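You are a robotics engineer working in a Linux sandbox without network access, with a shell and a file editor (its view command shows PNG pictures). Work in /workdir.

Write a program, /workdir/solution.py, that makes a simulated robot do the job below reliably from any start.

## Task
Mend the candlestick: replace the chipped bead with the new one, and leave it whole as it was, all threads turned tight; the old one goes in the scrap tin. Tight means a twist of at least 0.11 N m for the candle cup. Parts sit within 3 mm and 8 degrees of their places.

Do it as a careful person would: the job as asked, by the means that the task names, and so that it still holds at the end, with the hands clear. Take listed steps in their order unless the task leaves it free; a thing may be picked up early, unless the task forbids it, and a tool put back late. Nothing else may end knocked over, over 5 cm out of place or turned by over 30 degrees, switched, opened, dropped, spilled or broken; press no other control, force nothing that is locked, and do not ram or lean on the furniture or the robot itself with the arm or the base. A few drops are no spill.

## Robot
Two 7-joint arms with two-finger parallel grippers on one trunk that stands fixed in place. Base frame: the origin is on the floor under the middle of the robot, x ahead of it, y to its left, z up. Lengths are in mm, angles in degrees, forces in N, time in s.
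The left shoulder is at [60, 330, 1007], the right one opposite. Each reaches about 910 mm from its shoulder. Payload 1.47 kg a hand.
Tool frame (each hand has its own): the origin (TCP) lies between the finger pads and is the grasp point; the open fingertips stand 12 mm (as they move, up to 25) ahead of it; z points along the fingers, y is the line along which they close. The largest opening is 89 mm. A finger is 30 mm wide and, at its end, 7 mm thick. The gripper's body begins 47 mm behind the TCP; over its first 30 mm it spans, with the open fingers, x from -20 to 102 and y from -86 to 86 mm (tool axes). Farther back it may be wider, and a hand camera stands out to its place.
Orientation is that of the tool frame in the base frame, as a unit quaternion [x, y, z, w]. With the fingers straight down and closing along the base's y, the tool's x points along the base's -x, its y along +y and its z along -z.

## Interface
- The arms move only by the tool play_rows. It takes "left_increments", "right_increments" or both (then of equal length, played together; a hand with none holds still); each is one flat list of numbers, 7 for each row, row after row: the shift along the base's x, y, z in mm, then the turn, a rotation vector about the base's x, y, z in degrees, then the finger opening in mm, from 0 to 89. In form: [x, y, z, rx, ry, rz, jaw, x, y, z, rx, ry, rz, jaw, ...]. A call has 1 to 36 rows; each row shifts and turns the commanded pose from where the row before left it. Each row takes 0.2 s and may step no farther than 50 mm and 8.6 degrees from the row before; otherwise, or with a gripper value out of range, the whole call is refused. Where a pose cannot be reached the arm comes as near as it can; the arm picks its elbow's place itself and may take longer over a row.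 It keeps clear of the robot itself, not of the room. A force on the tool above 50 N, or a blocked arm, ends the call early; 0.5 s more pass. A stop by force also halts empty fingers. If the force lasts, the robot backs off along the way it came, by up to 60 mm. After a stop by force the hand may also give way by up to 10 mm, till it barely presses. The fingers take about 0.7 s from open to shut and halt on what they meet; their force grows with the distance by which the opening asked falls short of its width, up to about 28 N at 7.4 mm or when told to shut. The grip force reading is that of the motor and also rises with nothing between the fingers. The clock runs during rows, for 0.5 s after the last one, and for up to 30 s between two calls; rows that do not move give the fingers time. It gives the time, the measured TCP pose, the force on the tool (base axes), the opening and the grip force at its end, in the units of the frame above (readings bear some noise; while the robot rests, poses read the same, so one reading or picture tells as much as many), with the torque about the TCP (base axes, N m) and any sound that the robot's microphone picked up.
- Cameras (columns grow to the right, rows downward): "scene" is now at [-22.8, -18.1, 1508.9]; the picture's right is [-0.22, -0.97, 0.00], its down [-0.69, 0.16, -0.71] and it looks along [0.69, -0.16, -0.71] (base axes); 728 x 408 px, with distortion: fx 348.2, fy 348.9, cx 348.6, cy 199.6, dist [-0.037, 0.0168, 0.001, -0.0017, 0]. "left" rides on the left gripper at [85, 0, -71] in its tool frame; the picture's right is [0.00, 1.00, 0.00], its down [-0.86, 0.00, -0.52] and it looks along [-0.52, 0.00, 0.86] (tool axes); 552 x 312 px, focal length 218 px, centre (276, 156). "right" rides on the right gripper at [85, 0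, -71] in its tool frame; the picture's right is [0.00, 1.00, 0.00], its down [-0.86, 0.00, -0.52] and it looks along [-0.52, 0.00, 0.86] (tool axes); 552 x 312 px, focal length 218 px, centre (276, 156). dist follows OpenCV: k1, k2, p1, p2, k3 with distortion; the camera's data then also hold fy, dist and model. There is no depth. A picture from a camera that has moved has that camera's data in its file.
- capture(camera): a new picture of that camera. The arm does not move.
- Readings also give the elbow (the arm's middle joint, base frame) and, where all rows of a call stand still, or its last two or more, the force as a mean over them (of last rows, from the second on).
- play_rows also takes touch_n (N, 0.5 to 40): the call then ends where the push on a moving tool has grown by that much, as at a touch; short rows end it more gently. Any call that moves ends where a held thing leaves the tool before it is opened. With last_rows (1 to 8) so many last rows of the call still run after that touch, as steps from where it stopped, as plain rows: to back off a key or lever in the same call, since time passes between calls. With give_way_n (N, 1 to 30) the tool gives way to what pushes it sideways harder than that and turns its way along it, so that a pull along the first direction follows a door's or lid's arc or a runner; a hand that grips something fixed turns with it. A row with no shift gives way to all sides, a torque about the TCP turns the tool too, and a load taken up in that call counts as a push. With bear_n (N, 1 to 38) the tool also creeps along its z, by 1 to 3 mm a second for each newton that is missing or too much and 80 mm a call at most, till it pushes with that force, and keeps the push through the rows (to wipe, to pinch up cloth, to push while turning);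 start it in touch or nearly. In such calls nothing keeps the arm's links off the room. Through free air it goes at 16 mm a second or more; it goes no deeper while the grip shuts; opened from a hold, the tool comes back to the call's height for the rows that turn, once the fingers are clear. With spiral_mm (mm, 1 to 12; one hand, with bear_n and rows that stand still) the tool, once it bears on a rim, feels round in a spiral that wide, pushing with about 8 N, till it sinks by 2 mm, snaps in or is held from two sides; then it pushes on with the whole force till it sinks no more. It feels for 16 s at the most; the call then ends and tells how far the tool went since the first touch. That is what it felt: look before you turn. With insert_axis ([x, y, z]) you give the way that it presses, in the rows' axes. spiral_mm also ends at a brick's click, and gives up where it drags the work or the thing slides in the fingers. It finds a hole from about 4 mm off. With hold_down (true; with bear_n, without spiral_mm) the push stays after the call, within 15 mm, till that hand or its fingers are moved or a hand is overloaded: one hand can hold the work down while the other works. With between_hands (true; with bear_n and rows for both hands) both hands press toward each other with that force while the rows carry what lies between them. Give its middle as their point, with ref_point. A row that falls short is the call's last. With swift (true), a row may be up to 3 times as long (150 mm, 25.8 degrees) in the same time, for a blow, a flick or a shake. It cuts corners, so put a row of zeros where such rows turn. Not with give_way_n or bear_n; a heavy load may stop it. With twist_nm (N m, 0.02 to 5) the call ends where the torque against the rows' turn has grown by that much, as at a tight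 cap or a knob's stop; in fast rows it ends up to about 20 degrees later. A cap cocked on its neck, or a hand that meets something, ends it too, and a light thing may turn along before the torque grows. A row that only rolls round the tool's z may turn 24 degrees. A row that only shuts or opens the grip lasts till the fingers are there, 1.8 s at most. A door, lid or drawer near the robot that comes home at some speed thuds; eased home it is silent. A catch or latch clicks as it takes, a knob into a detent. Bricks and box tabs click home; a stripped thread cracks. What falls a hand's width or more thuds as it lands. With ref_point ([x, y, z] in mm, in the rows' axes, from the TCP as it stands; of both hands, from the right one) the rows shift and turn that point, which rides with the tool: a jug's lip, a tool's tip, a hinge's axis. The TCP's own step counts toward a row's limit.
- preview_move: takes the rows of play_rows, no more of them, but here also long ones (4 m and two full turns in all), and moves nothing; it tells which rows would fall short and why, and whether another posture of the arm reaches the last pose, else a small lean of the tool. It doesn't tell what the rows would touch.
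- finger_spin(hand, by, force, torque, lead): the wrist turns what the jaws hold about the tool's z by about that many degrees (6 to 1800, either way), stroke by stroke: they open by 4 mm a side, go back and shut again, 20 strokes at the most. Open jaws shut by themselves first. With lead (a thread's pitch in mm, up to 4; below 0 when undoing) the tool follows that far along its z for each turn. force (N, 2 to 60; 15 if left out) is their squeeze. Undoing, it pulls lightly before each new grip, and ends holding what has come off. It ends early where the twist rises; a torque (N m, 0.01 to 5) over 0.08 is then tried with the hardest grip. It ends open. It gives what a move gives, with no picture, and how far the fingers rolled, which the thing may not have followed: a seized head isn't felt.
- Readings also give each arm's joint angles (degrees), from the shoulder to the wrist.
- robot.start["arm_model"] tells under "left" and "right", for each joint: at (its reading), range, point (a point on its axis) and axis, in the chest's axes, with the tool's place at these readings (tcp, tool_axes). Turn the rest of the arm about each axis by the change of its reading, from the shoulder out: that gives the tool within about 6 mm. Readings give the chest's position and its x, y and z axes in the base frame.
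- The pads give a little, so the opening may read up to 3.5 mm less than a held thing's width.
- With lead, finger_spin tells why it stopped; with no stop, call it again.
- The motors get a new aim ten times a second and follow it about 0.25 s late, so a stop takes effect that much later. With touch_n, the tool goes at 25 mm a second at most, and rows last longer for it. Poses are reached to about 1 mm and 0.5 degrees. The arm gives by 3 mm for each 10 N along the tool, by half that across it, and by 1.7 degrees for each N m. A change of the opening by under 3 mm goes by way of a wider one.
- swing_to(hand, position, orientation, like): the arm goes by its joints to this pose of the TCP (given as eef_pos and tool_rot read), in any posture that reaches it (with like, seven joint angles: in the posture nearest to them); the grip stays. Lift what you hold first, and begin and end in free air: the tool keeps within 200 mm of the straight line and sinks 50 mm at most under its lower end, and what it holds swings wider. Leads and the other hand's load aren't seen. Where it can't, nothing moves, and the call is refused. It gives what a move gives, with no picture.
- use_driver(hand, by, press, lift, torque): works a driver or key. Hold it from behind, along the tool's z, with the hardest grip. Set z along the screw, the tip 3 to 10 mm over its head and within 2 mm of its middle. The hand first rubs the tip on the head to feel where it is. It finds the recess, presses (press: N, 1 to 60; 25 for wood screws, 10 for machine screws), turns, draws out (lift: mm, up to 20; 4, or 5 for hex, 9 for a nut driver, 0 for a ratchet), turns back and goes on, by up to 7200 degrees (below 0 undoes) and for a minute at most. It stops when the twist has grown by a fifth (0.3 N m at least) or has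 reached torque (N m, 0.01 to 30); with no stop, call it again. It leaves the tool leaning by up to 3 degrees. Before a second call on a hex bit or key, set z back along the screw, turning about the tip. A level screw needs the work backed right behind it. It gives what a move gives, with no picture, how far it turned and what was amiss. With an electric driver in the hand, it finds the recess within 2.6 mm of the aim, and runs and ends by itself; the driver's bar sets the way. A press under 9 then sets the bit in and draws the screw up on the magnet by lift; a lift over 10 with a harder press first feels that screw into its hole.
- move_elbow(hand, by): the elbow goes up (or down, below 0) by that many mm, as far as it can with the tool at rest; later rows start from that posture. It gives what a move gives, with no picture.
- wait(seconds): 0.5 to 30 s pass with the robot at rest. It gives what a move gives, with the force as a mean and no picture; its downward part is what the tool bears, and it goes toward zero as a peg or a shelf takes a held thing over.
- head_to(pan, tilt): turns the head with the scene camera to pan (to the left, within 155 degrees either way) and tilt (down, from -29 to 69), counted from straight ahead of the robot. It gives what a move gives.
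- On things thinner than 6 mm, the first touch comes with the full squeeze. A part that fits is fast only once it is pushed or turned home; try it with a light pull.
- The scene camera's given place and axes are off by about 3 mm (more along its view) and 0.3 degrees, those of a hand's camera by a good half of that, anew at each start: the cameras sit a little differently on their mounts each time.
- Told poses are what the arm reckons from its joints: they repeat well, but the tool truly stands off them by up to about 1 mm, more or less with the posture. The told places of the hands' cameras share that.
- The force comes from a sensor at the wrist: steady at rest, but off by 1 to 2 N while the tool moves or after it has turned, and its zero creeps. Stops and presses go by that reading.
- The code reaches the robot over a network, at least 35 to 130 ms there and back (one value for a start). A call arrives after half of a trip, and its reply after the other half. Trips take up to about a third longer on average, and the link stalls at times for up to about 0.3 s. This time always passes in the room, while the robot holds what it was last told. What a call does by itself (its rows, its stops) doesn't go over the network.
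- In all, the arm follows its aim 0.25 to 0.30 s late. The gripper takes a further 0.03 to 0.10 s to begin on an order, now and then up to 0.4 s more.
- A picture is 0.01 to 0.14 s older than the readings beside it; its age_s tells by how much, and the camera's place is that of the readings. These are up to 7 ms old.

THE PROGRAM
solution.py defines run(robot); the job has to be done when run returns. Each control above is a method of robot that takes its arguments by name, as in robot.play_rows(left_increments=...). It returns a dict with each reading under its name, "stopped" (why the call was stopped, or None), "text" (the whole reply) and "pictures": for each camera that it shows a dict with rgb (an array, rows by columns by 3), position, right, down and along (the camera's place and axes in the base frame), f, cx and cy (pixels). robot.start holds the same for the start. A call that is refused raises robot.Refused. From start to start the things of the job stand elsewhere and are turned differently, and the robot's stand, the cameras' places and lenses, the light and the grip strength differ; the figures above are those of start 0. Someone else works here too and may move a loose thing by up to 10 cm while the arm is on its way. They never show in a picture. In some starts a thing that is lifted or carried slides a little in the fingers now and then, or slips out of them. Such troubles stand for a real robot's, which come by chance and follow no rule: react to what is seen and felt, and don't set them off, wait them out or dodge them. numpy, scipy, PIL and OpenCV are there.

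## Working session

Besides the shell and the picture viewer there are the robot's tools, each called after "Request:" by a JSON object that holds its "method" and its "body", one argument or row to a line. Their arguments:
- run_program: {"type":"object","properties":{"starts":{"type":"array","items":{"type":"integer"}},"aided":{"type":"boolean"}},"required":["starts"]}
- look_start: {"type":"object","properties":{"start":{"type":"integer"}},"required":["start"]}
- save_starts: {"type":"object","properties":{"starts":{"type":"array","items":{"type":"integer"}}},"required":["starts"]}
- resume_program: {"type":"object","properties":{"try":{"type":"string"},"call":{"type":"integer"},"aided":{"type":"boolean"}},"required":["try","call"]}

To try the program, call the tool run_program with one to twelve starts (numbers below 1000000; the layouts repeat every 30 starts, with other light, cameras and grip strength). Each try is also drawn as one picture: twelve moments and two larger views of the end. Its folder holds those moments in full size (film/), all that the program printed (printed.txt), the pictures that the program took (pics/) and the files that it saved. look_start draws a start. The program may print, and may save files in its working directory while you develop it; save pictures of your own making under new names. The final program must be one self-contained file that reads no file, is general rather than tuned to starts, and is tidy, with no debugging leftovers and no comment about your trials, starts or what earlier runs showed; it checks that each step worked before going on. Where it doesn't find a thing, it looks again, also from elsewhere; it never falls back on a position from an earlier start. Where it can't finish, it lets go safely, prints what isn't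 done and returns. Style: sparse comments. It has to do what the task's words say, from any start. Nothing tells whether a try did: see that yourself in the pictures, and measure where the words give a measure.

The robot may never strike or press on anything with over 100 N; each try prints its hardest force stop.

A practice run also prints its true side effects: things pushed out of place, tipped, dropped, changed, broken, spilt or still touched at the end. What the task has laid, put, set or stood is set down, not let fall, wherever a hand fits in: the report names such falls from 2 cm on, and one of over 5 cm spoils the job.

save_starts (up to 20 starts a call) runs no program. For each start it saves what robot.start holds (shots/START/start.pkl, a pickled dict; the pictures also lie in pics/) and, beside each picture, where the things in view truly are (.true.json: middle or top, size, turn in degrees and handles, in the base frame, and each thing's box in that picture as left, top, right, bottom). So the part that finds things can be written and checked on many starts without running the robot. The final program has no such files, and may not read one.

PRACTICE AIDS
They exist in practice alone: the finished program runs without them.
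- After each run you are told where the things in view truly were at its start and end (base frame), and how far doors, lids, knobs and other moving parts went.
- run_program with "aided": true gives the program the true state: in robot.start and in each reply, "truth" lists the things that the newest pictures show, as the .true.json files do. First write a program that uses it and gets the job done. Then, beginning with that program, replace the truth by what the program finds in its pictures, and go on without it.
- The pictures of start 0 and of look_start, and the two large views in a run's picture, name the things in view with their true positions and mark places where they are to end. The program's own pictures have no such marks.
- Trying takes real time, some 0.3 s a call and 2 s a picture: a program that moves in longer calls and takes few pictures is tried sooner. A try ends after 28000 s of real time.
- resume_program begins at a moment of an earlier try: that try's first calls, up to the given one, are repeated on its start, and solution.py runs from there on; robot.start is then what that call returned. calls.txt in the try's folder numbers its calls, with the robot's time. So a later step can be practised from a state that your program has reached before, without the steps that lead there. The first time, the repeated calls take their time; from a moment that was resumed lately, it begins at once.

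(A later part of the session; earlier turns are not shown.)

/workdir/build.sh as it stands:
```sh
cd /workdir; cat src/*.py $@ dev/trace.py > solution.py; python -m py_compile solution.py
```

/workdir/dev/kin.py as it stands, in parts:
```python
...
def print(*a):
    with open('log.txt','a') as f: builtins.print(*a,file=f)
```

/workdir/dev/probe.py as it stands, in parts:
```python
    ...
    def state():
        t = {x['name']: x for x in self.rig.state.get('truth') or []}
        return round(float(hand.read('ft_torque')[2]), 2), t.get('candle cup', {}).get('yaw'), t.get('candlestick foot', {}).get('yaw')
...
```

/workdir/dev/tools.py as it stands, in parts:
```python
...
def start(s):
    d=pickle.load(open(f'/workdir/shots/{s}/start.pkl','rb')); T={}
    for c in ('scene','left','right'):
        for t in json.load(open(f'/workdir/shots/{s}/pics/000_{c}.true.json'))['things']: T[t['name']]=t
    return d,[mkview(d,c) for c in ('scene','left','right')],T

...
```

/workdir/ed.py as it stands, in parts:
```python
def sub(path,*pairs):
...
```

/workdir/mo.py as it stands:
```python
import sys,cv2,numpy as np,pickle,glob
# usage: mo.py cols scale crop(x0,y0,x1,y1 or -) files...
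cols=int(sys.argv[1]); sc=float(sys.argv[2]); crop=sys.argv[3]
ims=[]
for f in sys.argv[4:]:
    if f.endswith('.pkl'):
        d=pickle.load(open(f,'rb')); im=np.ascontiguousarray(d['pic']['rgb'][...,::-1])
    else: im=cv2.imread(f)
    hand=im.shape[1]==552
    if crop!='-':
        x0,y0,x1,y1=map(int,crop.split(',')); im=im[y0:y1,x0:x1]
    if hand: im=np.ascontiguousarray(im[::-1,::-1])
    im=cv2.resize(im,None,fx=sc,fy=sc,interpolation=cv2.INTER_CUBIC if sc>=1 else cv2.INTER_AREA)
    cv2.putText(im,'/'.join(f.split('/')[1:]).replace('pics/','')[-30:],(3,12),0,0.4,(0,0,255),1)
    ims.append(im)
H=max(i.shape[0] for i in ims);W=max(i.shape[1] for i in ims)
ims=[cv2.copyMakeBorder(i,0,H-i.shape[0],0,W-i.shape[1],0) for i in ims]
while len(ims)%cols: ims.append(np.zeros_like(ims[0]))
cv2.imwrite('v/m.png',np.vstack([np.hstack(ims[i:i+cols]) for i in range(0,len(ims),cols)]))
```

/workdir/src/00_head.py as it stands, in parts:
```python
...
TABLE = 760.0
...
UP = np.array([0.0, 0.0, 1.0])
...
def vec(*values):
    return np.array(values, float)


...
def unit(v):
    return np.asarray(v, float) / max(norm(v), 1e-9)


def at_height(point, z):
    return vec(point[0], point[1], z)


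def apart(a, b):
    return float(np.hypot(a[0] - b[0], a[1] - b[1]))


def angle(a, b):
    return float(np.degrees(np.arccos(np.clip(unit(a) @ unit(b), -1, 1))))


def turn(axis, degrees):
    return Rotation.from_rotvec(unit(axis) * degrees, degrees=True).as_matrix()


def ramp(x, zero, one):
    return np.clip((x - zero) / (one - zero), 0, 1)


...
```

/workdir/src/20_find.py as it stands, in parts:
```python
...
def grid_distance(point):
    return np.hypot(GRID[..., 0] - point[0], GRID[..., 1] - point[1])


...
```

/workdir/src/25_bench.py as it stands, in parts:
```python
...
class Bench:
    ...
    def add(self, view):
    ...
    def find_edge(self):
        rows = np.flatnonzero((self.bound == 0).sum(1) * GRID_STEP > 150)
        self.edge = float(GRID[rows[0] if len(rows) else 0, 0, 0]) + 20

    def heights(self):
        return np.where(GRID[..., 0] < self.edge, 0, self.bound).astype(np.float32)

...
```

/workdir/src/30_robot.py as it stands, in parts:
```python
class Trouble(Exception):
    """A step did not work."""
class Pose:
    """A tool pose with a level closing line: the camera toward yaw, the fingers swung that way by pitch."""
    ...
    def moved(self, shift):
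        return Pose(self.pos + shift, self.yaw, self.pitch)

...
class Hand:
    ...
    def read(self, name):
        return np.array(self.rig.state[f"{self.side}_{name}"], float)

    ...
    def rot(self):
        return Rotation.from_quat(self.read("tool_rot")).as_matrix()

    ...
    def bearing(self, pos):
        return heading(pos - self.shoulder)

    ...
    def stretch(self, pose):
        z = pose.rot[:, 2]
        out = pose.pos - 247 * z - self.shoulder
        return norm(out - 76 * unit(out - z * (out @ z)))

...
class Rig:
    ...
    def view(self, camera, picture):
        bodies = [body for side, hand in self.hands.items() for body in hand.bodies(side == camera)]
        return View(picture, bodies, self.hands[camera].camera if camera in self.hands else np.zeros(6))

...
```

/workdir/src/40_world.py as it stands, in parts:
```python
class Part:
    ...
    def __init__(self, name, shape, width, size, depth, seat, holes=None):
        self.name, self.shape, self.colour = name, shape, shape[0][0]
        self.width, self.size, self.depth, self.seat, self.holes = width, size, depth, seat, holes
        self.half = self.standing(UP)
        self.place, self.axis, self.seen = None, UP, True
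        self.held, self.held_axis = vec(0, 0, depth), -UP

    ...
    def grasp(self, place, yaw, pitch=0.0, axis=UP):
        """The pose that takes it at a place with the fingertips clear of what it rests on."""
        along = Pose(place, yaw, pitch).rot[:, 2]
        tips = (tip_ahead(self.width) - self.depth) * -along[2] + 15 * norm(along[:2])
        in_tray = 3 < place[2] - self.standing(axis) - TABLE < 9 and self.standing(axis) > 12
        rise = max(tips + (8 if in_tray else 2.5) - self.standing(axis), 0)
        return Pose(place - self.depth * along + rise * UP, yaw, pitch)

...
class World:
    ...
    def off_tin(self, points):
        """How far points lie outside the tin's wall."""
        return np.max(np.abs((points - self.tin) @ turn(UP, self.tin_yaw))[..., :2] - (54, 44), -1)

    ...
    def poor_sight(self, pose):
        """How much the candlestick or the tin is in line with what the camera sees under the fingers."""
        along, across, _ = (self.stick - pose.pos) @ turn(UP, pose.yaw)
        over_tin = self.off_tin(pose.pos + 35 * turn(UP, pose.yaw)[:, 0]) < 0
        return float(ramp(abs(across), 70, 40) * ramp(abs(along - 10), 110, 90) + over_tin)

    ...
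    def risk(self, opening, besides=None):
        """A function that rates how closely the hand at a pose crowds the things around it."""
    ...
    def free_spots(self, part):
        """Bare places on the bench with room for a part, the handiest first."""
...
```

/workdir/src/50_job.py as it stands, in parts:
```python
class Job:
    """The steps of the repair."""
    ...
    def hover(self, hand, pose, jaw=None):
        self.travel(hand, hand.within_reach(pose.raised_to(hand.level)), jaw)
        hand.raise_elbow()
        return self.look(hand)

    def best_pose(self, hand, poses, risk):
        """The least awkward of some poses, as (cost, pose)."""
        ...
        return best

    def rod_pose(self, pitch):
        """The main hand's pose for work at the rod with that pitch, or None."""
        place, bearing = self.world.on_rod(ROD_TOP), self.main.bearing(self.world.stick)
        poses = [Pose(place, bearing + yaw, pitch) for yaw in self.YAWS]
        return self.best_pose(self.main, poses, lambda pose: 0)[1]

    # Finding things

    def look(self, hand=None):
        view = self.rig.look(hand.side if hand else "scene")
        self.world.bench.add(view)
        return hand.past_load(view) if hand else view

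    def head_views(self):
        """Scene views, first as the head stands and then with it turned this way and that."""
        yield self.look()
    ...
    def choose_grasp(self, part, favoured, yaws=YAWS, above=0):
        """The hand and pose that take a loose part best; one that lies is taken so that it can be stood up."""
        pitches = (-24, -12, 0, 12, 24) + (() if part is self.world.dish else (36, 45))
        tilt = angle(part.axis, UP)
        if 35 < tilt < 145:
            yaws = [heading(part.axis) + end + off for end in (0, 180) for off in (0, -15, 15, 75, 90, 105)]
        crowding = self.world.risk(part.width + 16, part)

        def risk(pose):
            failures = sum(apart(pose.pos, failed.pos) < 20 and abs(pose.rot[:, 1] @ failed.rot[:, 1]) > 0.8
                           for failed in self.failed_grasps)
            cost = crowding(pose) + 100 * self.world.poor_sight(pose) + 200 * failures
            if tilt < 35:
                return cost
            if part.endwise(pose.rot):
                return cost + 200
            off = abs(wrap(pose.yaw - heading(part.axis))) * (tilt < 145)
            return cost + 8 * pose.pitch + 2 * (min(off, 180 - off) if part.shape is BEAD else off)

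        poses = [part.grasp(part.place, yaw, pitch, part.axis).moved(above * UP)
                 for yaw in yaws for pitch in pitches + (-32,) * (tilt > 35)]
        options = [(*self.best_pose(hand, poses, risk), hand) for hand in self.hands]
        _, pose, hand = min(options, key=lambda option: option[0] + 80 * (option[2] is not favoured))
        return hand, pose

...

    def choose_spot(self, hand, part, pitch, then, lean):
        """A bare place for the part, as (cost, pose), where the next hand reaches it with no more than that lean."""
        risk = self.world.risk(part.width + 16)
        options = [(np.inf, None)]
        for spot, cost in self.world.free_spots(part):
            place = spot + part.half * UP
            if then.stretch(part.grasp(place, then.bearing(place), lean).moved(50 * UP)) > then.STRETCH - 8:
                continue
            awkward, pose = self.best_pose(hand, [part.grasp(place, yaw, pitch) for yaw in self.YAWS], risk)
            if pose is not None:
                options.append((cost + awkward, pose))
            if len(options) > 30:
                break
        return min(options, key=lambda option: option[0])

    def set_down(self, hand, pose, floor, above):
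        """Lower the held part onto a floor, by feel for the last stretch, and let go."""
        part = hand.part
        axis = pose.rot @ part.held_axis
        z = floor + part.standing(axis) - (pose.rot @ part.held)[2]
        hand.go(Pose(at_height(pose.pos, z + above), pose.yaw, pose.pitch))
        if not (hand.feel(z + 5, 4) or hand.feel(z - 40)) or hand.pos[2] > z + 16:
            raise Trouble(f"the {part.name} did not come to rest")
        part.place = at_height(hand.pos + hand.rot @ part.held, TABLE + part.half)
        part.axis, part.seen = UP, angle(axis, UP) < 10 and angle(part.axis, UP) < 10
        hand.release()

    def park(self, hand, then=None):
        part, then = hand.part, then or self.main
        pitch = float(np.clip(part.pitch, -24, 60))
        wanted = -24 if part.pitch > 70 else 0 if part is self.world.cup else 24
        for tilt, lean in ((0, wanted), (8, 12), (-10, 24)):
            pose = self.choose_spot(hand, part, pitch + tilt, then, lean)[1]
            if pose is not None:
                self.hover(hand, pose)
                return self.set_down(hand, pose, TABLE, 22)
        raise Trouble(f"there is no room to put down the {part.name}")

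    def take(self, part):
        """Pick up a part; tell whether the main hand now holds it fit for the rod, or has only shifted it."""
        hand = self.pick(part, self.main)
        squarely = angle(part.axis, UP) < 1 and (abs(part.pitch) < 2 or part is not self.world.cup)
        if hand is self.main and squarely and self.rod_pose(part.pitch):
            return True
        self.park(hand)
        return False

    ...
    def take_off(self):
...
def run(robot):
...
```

```bash
cd /workdir && python3 - <<'E'
import json,glob,re,numpy as np
T={int(l.split()[0]):l.split()[1:] for l in open('runs/027_start120/calls.txt') if l.split()[0].isdigit()}
P={int(re.findall(r'(\d+)_\w+\.json',f)[0]):f for f in glob.glob('runs/027_start120/pics/*.json') if 'true' not in f}
for n in range(150,205):
    s=f'{n} {T[n][0]} {T[n][2]}'
    if n in P:
        d=json.load(open(P[n]))
        r,dn,a=(np.array(d[k]) for k in('right','down','along'))
        x=-0.86*dn-0.52*a; z=-0.52*dn+0.86*a
        p=np.array(d['position'])-85*x+71*z
        s+=f' {P[n][-11:-5]} {p.round()} yaw {np.degrees(np.arctan2(r[1],r[0]))+90:.0f} pitch {np.degrees(np.arctan2(x[2],-z[2])):.0f}'
    print(s)
E
```

```text
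150 280.9 play_rows _right [612.  24. 828.] yaw 120 pitch -0
151 281.1 capture
152 283.7 play_rows
153 289.0 play_rows _right [613.  25. 782.] yaw 120 pitch -0
154 289.1 capture
155 291.0 play_rows
156 291.2 capture
157 294.2 play_rows _right [688. -65. 986.] yaw 23 pitch 0
158 294.4 capture
159 295.6 play_rows
160 296.7 play_rows
161 299.6 play_rows
162 304.8 play_rows
163 305.0 capture
164 306.8 play_rows
165 308.5 play_rows
166 309.6 play_rows
167 310.9 play_rows _right [ 731. -192.  975.] yaw 15 pitch 0
168 312.0 play_rows
169 313.9 play_rows _right [ 749. -188.  840.] yaw 15 pitch -0
170 319.0 play_rows
171 319.1 capture
172 321.3 play_rows
173 321.5 capture _right [690. -65. 975.] yaw 143 pitch -0
174 324.2 play_rows
175 324.4 capture _right [690. -64. 975.] yaw 23 pitch 0
176 324.9 capture
177 329.7 play_rows _right [690. -64. 975.] yaw 263 pitch 0
178 329.8 capture _scene [  27.    0. 1408.] yaw 0 pitch 76
179 331.6 play_rows
180 334.9 play_rows _right [ 763. -262.  854.] yaw 0 pitch 12
181 335.0 capture
182 337.6 play_rows
183 339.8 play_rows _right [ 764. -266.  854.] yaw 60 pitch 12
184 340.0 capture
185 341.8 play_rows
186 341.9 capture
187 344.7 play_rows _right [ 762. -271.  975.] yaw 260 pitch -32
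188 344.8 capture
189 346.5 play_rows _right [ 763. -273.  840.] yaw 259 pitch -32
190 348.6 play_rows
191 354.1 play_rows _right [ 762. -274.  793.] yaw 259 pitch -32
192 354.2 capture
193 355.8 play_rows
194 359.5 play_rows
195 364.2 play_rows
196 366.0 play_rows
197 367.3 play_rows _right [ 639. -356.  987.] yaw 30 pitch 60
198 368.4 play_rows
199 372.1 play_rows
200 373.2 play_rows
201 377.3 play_rows
202 378.4 play_rows
203 381.8 play_rows
204 382.9 play_rows
```

```bash
cd /workdir && cat > pp.py <<'E'
import json,glob,re,sys,numpy as np
P={int(re.findall(r'(\d+)_[a-z]+\.json',f)[0]):f for f in glob.glob(f'runs/{sys.argv[1]}/pics/*.json') if 'true' not in f}
for n in sorted(P):
    if int(sys.argv[2])<=n<=int(sys.argv[3]):
        d=json.load(open(P[n]))
        r,dn,a=(np.array(d[k]) for k in('right','down','along'))
        x=-0.86*dn-0.52*a; z=-0.52*dn+0.86*a
        p=np.array(d['position'])-85*x+71*z
        print(n,f' {P[n][-10:-5]} {p.round()} yaw {np.degrees(np.arctan2(r[1],r[0]))+90:.0f} pitch {np.degrees(np.arctan2(x[2],-z[2])):.0f}')
E
python3 pp.py 027_start120 160 260; python3 mo.py 3 0.8 - runs/027_start120/pics/{167,169,180,183,191,197}_right.png
```

```text
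167  right [ 731. -192.  975.] yaw 15 pitch 0
169  right [ 749. -188.  840.] yaw 15 pitch -0
173  right [690. -65. 975.] yaw 143 pitch -0
175  right [690. -64. 975.] yaw 23 pitch 0
177  right [690. -64. 975.] yaw 263 pitch 0
178  scene [  27.    0. 1408.] yaw 0 pitch 76
180  right [ 763. -262.  854.] yaw 0 pitch 12
183  right [ 764. -266.  854.] yaw 60 pitch 12
187  right [ 762. -271.  975.] yaw 260 pitch -32
189  right [ 763. -273.  840.] yaw 259 pitch -32
191  right [ 762. -274.  793.] yaw 259 pitch -32
197  right [ 639. -356.  987.] yaw 30 pitch 60
205  right [692. -65. 975.] yaw 143 pitch 0
208  right [690. -63. 976.] yaw 23 pitch 0
210  right [690. -61. 975.] yaw 263 pitch 0
211  scene [  27.    0. 1408.] yaw 0 pitch 76
213  right [ 654. -354.  853.] yaw -0 pitch 0
216  right [ 655. -354.  854.] yaw -60 pitch 0
219  right [ 657. -348.  975.] yaw -0 pitch -0
221  right [ 655. -347.  839.] yaw 0 pitch 0
224  right [ 655. -348.  794.] yaw 0 pitch 0
228  right [689. -64. 987.] yaw 173 pitch 0
```

View /workdir/v/m.png

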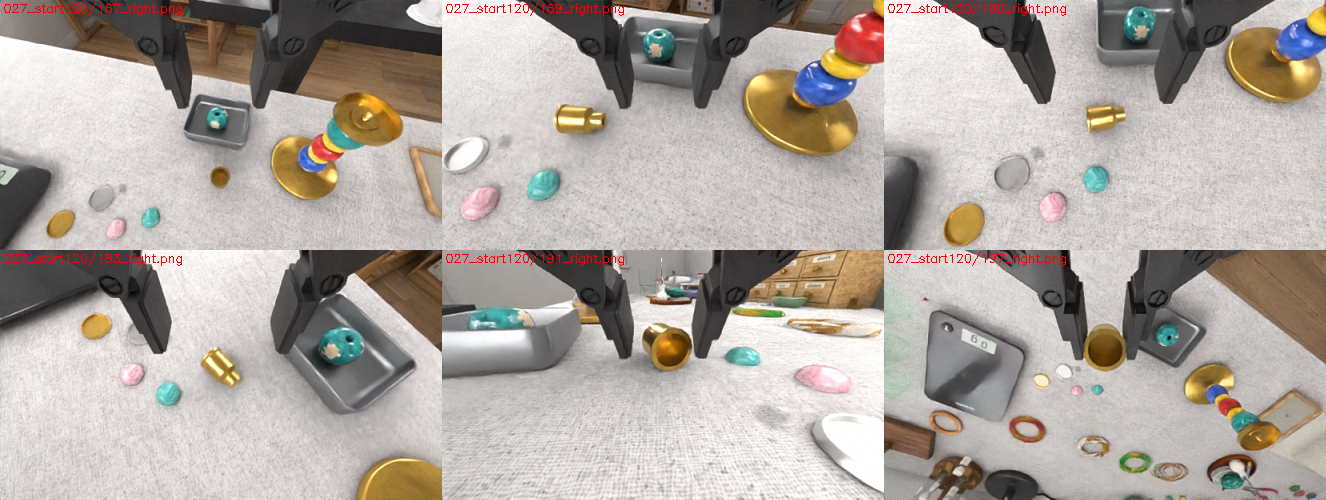

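```bash
cd /workdir && cat > _e.py <<'E'
from ed import sub
sub('40_world.py',
"""        self.place, self.axis, self.seen = None, UP, True
""","""        self.place, self.axis, self.seen, self.shifts = None, UP, True, 0
""")
sub('50_job.py',
"""        crowding = self.world.risk(part.width + 16, part)
""",
"""        crowding, detour = self.world.risk(part.width + 16, part), 80 + 40 * part.shifts
""",
"""            if tilt < 35:
                return cost
""",
"""            if tilt < 35:
                return cost + detour * (part is self.world.cup and pose.pitch != 0)
""",
"option[0] + 80 * (option[2] is not favoured)", "option[0] + detour * (option[2] is not favoured)",
("    def choose_spot(", "    def set_down("),
'''    def choose_spot(self, hand, part, pitch, then, lean):
        """A bare place for the part, as (cost, pose), where the next hand can take it with no more than that lean."""
        crowding = self.world.risk(part.width + 16)
        places = [(spot + part.half * UP, cost) for spot, cost in self.world.free_spots(part)]
        places = [(place, cost) for place, cost in places
                  if then.stretch(part.grasp(place, then.bearing(place), lean).moved(50 * UP)) < then.STRETCH - 8]
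        best = (np.inf, None)
        for place, cost in places[:50]:
            if cost > best[0]:
                break
            putting, pose = self.best_pose(hand, [part.grasp(place, yaw, pitch) for yaw in self.YAWS], crowding)
            if cost + putting < best[0]:
                grasps = [part.grasp(place, yaw, tilt) for yaw in self.YAWS for tilt in {0, lean}]
                taking, _ = self.best_pose(then, grasps, lambda pose: crowding(pose) + self.world.poor_sight(pose))
                best = min(best, (cost + max(putting, taking), pose), key=lambda option: option[0])
        return best

''',
"100 * self.world.poor_sight(pose)", "self.world.poor_sight(pose)")
sub('40_world.py',
'''        """How much the candlestick or the tin is in line with what the camera sees under the fingers."""''',
'''        """A cost for having the candlestick or the tin in line with what the camera sees under the fingers."""''',
"return float(ramp(abs(across), 70, 40)", "return 100 * float(ramp(abs(across), 70, 40)")
E
python3 _e.py; sed -n '/def choose_spot/,/def park/p' src/50_job.py; cat ed.py; cat env.py | head -40
```

```text
    def choose_spot(self, hand, part, pitch, then, lean):
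        """A bare place for the part, as (cost, pose), where the next hand can take it with no more than that lean."""
        crowding = self.world.risk(part.width + 16)
        places = [(spot + part.half * UP, cost) for spot, cost in self.world.free_spots(part)]
        places = [(place, cost) for place, cost in places
                  if then.stretch(part.grasp(place, then.bearing(place), lean).moved(50 * UP)) < then.STRETCH - 8]
        best = (np.inf, None)
        for place, cost in places[:50]:
            if cost > best[0]:
                break
            putting, pose = self.best_pose(hand, [part.grasp(place, yaw, pitch) for yaw in self.YAWS], crowding)
            if cost + putting < best[0]:
                grasps = [part.grasp(place, yaw, tilt) for yaw in self.YAWS for tilt in {0, lean}]
                taking, _ = self.best_pose(then, grasps, lambda pose: crowding(pose) + self.world.poor_sight(pose))
                best = min(best, (cost + max(putting, taking), pose), key=lambda option: option[0])
        return best

    def set_down(self, hand, pose, floor, above):
        """Lower the held part onto a floor, by feel for the last stretch, and let go."""
        part = hand.part
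        axis = pose.rot @ part.held_axis
        z = floor + part.standing(axis) - (pose.rot @ part.held)[2]
        hand.go(Pose(at_height(pose.pos, z + above), pose.yaw, pose.pitch))
        if not (hand.feel(z + 5, 4) or hand.feel(z - 40)) or hand.pos[2] > z + 16:
            raise Trouble(f"the {part.name} did not come to rest")
        part.place = at_height(hand.pos + hand.rot @ part.held, TABLE + part.half)
        part.axis, part.seen = UP, angle(axis, UP) < 10 and angle(part.axis, UP) < 10
        hand.release()

    def park(self, hand, then=None):
def sub(path,*pairs):
    path='/workdir/src/'+path if '/' not in path else path
    s=open(path).read()
    for a,b in zip(pairs[::2],pairs[1::2]):
        if isinstance(a,tuple):
            i=s.index(a[0]); j=s.index(a[1],i+1) if a[1] else len(s); s=s[:i]+b+s[j:]
        else:
            assert s.count(a)==1,(s.count(a),a); s=s.replace(a,b)
    open(path,'w').write(s)
import glob
for f in sorted(glob.glob('/workdir/src/*.py'))+['/workdir/dev/tools.py']: exec(compile(open(f).read(),f,'exec'))
```

```bash
cd /workdir && cat > _e.py <<'E'
from ed import sub
sub('50_job.py',
("    def choose_spot(", "    def set_down("),
'''    def choose_spot(self, hand, part, pitch, then, lean):
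        """A bare place for the part, as (cost, pose), where the next hand can take it with no more than that lean."""
        crowding = self.world.risk(part.width + 16)
        best, reachable = (np.inf, None), 0
        for spot, cost in self.world.free_spots(part):
            place = spot + part.half * UP
            if cost > best[0] or reachable > 50:
                break
            if then.stretch(part.grasp(place, then.bearing(place), lean).moved(50 * UP)) > then.STRETCH - 8:
                continue
            putting, pose = self.best_pose(hand, [part.grasp(place, yaw, pitch) for yaw in self.YAWS], crowding)
            reachable += pose is not None
            if cost + putting < best[0]:
                grasps = [part.grasp(place, yaw, tilt) for yaw in self.YAWS for tilt in {0, lean}]
                taking, _ = self.best_pose(then, grasps, lambda grasp: crowding(grasp) + self.world.poor_sight(grasp))
                best = min(best, (cost + max(putting, taking), pose), key=lambda option: option[0])
        return best

''',
"""        crowding, detour = self.world.risk(part.width + 16, part), 80 + 40 * part.shifts
""",
"""        crowding, detour = self.world.risk(part.width + 16, part), 80 + 40 * part.shifts
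        direct = [pitch for pitch in pitches if above or self.suits_rod(part, pitch)]
""",
"detour * (part is self.world.cup and pose.pitch != 0)", "detour * (pose.pitch not in direct)",
"""    # Finding things
""",
"""    def suits_rod(self, part, pitch):
        return (abs(pitch) < 2 or part is not self.world.cup) and self.rod_pose(pitch) is not None

    # Finding things
""",
"""        squarely = angle(part.axis, UP) < 1 and (abs(part.pitch) < 2 or part is not self.world.cup)
        if hand is self.main and squarely and self.rod_pose(part.pitch):
""",
"""        if hand is self.main and angle(part.axis, UP) < 1 and self.suits_rod(part, part.pitch):
""",
"""                self.hover(hand, pose)
                return self.set_down(hand, pose, TABLE, 22)
""",
"""                part.shifts += 1
                self.hover(hand, pose)
                return self.set_down(hand, pose, TABLE, 22)
""")
E
python3 _e.py; cat > t8.py <<'E'
# planner-only dry run: count the shifts needed for parts at random places
exec(open('env.py').read())
import pickle,glob,sys,re,time,multiprocessing as mp
np.set_printoptions(precision=0,suppress=True)
class Fake:
    def __init__(s,st): s.start=st
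def load(run):
    st=pickle.load(open(run+'/start.pkl','rb')); job=Job(Fake(st)); w=job.world
    log=open(run+'/log.txt').read()
    first=int(re.search(r'> take_off.*?\n(\d+) ',log,re.S).group(1))
    for f in sorted(glob.glob(run+'/p[0-9]*.pkl')):
        if int(f[-7:-4])>first+3: break
        d=pickle.load(open(f,'rb')); job.rig.state.update(d); w.bench.add(job.rig.view(d['camera'],d['pic']))
        if w.bench.edge==0: w.bench.find_edge()
    num=lambda s:[float(x) for x in re.findall(r'-?\d+\.?\d*',s)]
    w.stick=vec(*num(re.search(r'> find_tin \[[a-z ]*\] (\[.*?\])',log).group(1)))
    t=num(re.search(r'tin \(array\((.*)',log).group(1)); w.tin,w.tin_yaw=vec(*t[:3]),t[3]
    w.new.place=vec(*num(re.search(r'< sightings \[(\[.*?\])',log).group(1)))
    job.main=min(job.hands,key=lambda h:apart(h.shoulder,w.stick))
    return job
def hold(job,hand,part,pose):
    part.held=vec(0,0,part.depth); part.held_axis=unit(UP@pose.rot*(1,0,1)); hand.part,part.place=part,None
def sim(run):
    job=load(run); w=job.world; out=[]; rng=np.random.default_rng(1); trail=[]
    job.hover=lambda *a,**k:None
    def set_down(hand,pose,floor,above):
        p=hand.part; p.place=at_height(pose.pos+pose.rot@p.held,TABLE+p.half); hand.part=None; trail.append(f'->{p.place[:2]}')
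    job.set_down=set_down
    def pick(part,fav):
        hand,pose=job.choose_grasp(part,fav)
        if pose is None: raise Trouble('reach')
        c=w.risk(part.width+16,part)(pose)
        trail.append(f'{hand.side[0]}{pose.pitch}c{c:.0f}'); hold(job,hand,part,pose); return hand
    job.pick=pick; t0=time.process_time()
    for part in (w.cup,w.dish):
        c=job.choose_spot(job.main,part,0,job.main,0)[0]
        pitch=20 if part is w.dish and c>250 else 0
        w.fitted.pop(); hold(job,job.main,part,Pose(w.stick,0,pitch)); trail.append(f'{c:.0f}'); job.park(job.main)
    w.fitted.pop(); w.old.place=w.tin+19*UP
    out.append(f'{run[5:]} {w.stick[:2]} '+' '.join(trail)+f' cpu {time.process_time()-t0:.1f}'); counts=[]
    for part in (w.new,w.dish,w.cup):
        home,s0=part.place,part.shifts; counts.append('')
        for k in range(7):
            for _ in range(200):
                p=home+(k>0)*rng.uniform(40,100)*turn(UP,rng.uniform(0,360))[:,0]
                part.place=p; kn,ot=w.heights(part)
                if k==0 or (not (kn+w.bench.heights()*(grid_distance(home)>50))[grid_distance(p)<part.width/2+4].any() and w.off_tin(p)>20 and p[0]>w.bench.edge+10): break
            part.shifts=s0; trail.clear(); n=0
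            try:
                while n<6 and not job.take(part): n+=1
            except Trouble as e: n=9; trail.append(str(e))
            for h in job.hands: h.part=None
            counts[-1]+=str(n)
            if n>1: out.append(f'    {part.name} {p[:2]} '+' '.join(trail))
        part.place=None; w.fitted.append(part)
    out[0]+=' '+' '.join(counts)
    return '\n'.join(out)
if __name__=='__main__':
    runs={}
    for r in sorted(glob.glob('runs/01[6-9]*')+glob.glob('runs/02*')):
        if glob.glob(r+'/log.txt'): runs[int(r.split('start')[1])%30]=r
    with mp.Pool(8) as p:
        for s in p.imap(sim,[runs[k] for k in sorted(runs)]): print(s,flush=True)
E
nproc; OMP_NUM_THREADS=1 OPENBLAS_NUM_THREADS=1 timeout 570 python3 t8.py 2>&1 | cut -c1-220
```

```text
2
028_start120 [695. -58.] 76 ->[ 750. -175.] 105 ->[612.  25.] cpu 0.9 0000001 0000000 6666666
    candle cup [ 750. -175.] r0c0 ->[ 750. -175.] r0c0 ->[ 750. -175.] r0c0 ->[ 750. -175.] r0c0 ->[ 750. -175.] r0c0 ->[ 750. -175.] r0c0 ->[ 750. -175.]
    candle cup [ 774. -106.] r36c98 ->[ 750. -188.] r0c0 ->[ 750. -175.] r0c0 ->[ 750. -175.] r0c0 ->[ 750. -175.] r0c0 ->[ 750. -175.] r0c0 ->[ 750. -175.]
    candle cup [ 800. -150.] r12c0 ->[ 750. -188.] r0c0 ->[ 750. -175.] r0c0 ->[ 750. -175.] r0c0 ->[ 750. -175.] r0c0 ->[ 750. -175.] r0c0 ->[ 750. -175.]
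    candle cup [ 755. -230.] r0c0 ->[ 750. -175.] r0c0 ->[ 750. -175.] r0c0 ->[ 750. -175.] r0c0 ->[ 750. -175.] r0c0 ->[ 750. -175.] r0c0 ->[ 750. -175.]
    candle cup [ 807. -116.] r36c0 ->[ 750. -188.] r0c0 ->[ 750. -175.] r0c0 ->[ 750. -175.] r0c0 ->[ 750. -175.] r0c0 ->[ 750. -175.] r0c0 ->[ 750. -175.]
    candle cup [ 790. -239.] r12c0 ->[ 750. -188.] r0c0 ->[ 750. -175.] r0c0 ->[ 750. -175.] r0c0 ->[ 750. -175.] r0c0 ->[ 750. -175.] r0c0 ->[ 750. -175.]
    candle cup [ 763. -130.] r-24c7 ->[ 750. -188.] r0c0 ->[ 750. -175.] r0c0 ->[ 750. -175.] r0c0 ->[ 750. -175.] r0c0 ->[ 750. -175.] r0c0 ->[ 750. -175.]
022_start61 [532. 175.] 4 ->[638. 262.] 62 ->[712. 238.] cpu 0.5 0000000 0000000 0010000
023_start62 [662. 150.] 0 ->[588.  38.] 4 ->[662.  12.] cpu 0.5 0000000 0000000 0000000
023_start63 [635.  78.] 3 ->[738. 162.] 60 ->[675. -38.] cpu 0.8 0000000 0000000 0100101
021_start34 [632. -42.] 1 ->[600.  88.] 3 ->[ 600. -175.] cpu 0.5 0000000 0000000 0010100
022_start65 [628.  55.] 33 ->[700. 162.] 80 ->[762. 212.] cpu 0.7 0000000 0000000 0000001
018_start6 [672. 150.] 153 ->[700.  50.] 170 ->[762. 212.] cpu 1.0 0019000 0000000 0111011
    new bead [906.  76.] reach
022_start67 [538.  35.] 0 ->[625. 138.] 1 ->[650. -38.] cpu 0.5 0000000 0000000 0000000
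018_start8 [582.  75.] 0 ->[712. 112.] 3 ->[688. -12.] cpu 0.5 0000000 0000000 0111110
022_start69 [578. 188.] 3 ->[700. 250.] 6 ->[675.  88.] cpu 0.5 0000000 0000000 0000000
026_start70 [645.  98.] 69 ->[750. 175.] 164 ->[700.  12.] cpu 1.7 0000000 0000000 0111001
025_start101 [505.  98.] 1 ->[638. 125.] 1 ->[600.   0.] cpu 0.6 0000000 0000000 0000000
025_start102 [568. 110.] 1 ->[662.  12.] 3 ->[675. 188.] cpu 0.6 0000000 0000000 0101100
025_start103 [540.  20.] 0 ->[675.  25.] 45 ->[675. 138.] cpu 0.7 0000000 0000000 0011110
025_start104 [525.  88.] 0 ->[638. 162.] 27 ->[650.   0.] cpu 0.5 0000000 0000000 0000000
025_start105 [598.  90.] 1 ->[638. -38.] 6 ->[700. 175.] cpu 0.5 0000000 0000000 0010000
025_start106 [670. 202.] 43 ->[725. 100.] 65 ->[775. 262.] cpu 0.7 0000000 0000000 0111111
025_start107 [538. 102.] 1 ->[662.  50.] 1 ->[650. 175.] cpu 0.5 0000000 0000000 0000010
025_start108 [685. -58.] 1 ->[625.  62.] 23 ->[562.   0.] cpu 0.6 0000000 0000000 0001010
026_start79 [632.  40.] 0 ->[738. 125.] 48 ->[688. 188.] cpu 0.9 0000000 0000000 0110110
025_start110 [592. -32.] 1 ->[ 700. -112.] 70 ->[712. -38.] cpu 0.5 0000000 0000000 0000001
026_start81 [608. 235.] 0 ->[712. 150.] 0 ->[612. 100.] cpu 0.5 0000000 0000000 0000001
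026_start82 [540. -48.] 0 ->[675. -50.] 4 ->[ 650. -125.] cpu 0.4 0000000 0000000 0000001
028_start113 [648. -15.] 7 ->[ 738. -125.] 95 ->[ 738. -225.] cpu 0.8 0101111 0000000 0101111
020_start24 [580.  12.] 3 ->[700.  75.] 105 ->[688. -12.] cpu 1.2 0000000 0000000 0110111
021_start25 [645.  52.] 23 ->[688. 175.] 118 ->[738. 100.] cpu 0.9 0000000 0000000 0010010
021_start26 [612.  40.] 27 ->[675. 150.] 78 ->[638. -88.] cpu 0.5 0000000 0000000 0000000
021_start27 [605. -22.] 2 ->[725. -88.] 64 ->[ 738. -162.] cpu 0.6 0100100 0000000 0010111
021_start28 [610. 198.] 1 ->[688.  88.] 2 ->[712. 288.] cpu 0.5 0000000 0000000 0101000
016_start29 [675. -80.] 2 ->[638.  50.] 5 ->[ 662. -212.] cpu 0.5 0000000 0000000 0000001
```

```bash
cd /workdir && cat > _e.py <<'E'
from ed import sub
sub('50_job.py',
"        return (abs(pitch) < 2 or part is not self.world.cup) and self.rod_pose(pitch) is not None",
"        return abs(pitch) < 2 if part is self.world.cup else self.rod_pose(pitch) is not None",
"else (36, 45))", "else (36, 45, 58))")
E
python3 _e.py; sed -i 's/for k in range(7)/for k in range(16)/; s/default_rng(1)/default_rng(int(run.split("start")[1]))/' t8.py; OMP_NUM_THREADS=1 OPENBLAS_NUM_THREADS=1 timeout 575 python3 t8.py 2>&1 | cut -c1-220 | awk '/^    /{print;next}{print $1,$(NF-2),$(NF-1),$NF}'
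```

```text
028_start120 0001010000010000 0000000000000000 0011111110011101
022_start61 0000000000000000 0000000000000000 0000000000100000
023_start62 0000000000000000 0000000000000000 0000000000000000
023_start63 0000000000000000 0000010000000000 0011111111000100
021_start34 0000000000000000 0000000000000000 0010000001101000
022_start65 0000000000000000 0000000000000000 0000000000000001
018_start6 0000000010000000 0000000000000000 0011001011111101
022_start67 0000000000000000 0000000000000000 0000000000000000
018_start8 0000000000000000 0000000000000000 0101001100100110
022_start69 0000000000000000 0000000000000000 0001000000001001
026_start70 0000000000000000 0000000000000000 0111100111111111
025_start101 0000000000000000 0000000000000000 0000000000000100
025_start102 0000000000000000 0000000000000000 0000010010101000
025_start103 0000000000000000 0000000000000000 0001101001110010
025_start104 0000000000000000 0000000000000000 0000000000000000
025_start105 0000000000000000 0000000000000000 0011001010111010
025_start106 0000000000000000 0000000000000000 0100111110101111
025_start107 0000000000000000 0000000000000000 0010000000010000
025_start108 0000000000000000 0000000000000000 0010001000011000
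026_start79 0000000000000000 0000000000000000 0111000011010111
025_start110 0001000000000000 0000000000000100 0001110000000110
026_start81 0000000000000000 0000000000000000 0001000110101110
026_start82 0000000000000000 0000000000000000 0100101010000001
028_start113 0001101011110110 0000000000000000 0111011001101111
020_start24 0100000000000000 0000000000000000 0110000000010000
021_start25 0000000000000000 0000000000001000 0000000000000000
021_start26 0000000000000000 0000000000000000 0000010000000000
021_start27 0000000000000100 0000000000000000 0010011101011101
021_start28 0000000000000000 0000000000000000 0100011101010010
016_start29 0000000000000000 0000000000000000 0000010111110001
```

```bash
cd /workdir && python3 - <<'E'
import pickle,glob
seen={}
for r in sorted(glob.glob('runs/0[12]*/start.pkl')):
    d=pickle.load(open(r,'rb'))
    if 'chest position' in d: seen[int(r.split('start')[1][:-1])]=tuple(round(x) for x in d['chest position'])
import collections; print(collections.Counter(seen.values()))
E
```

```text
Counter({(0, 0, 1007): 67})
```

```bash
cd /workdir && sh build.sh
```

```text
(no output)
```

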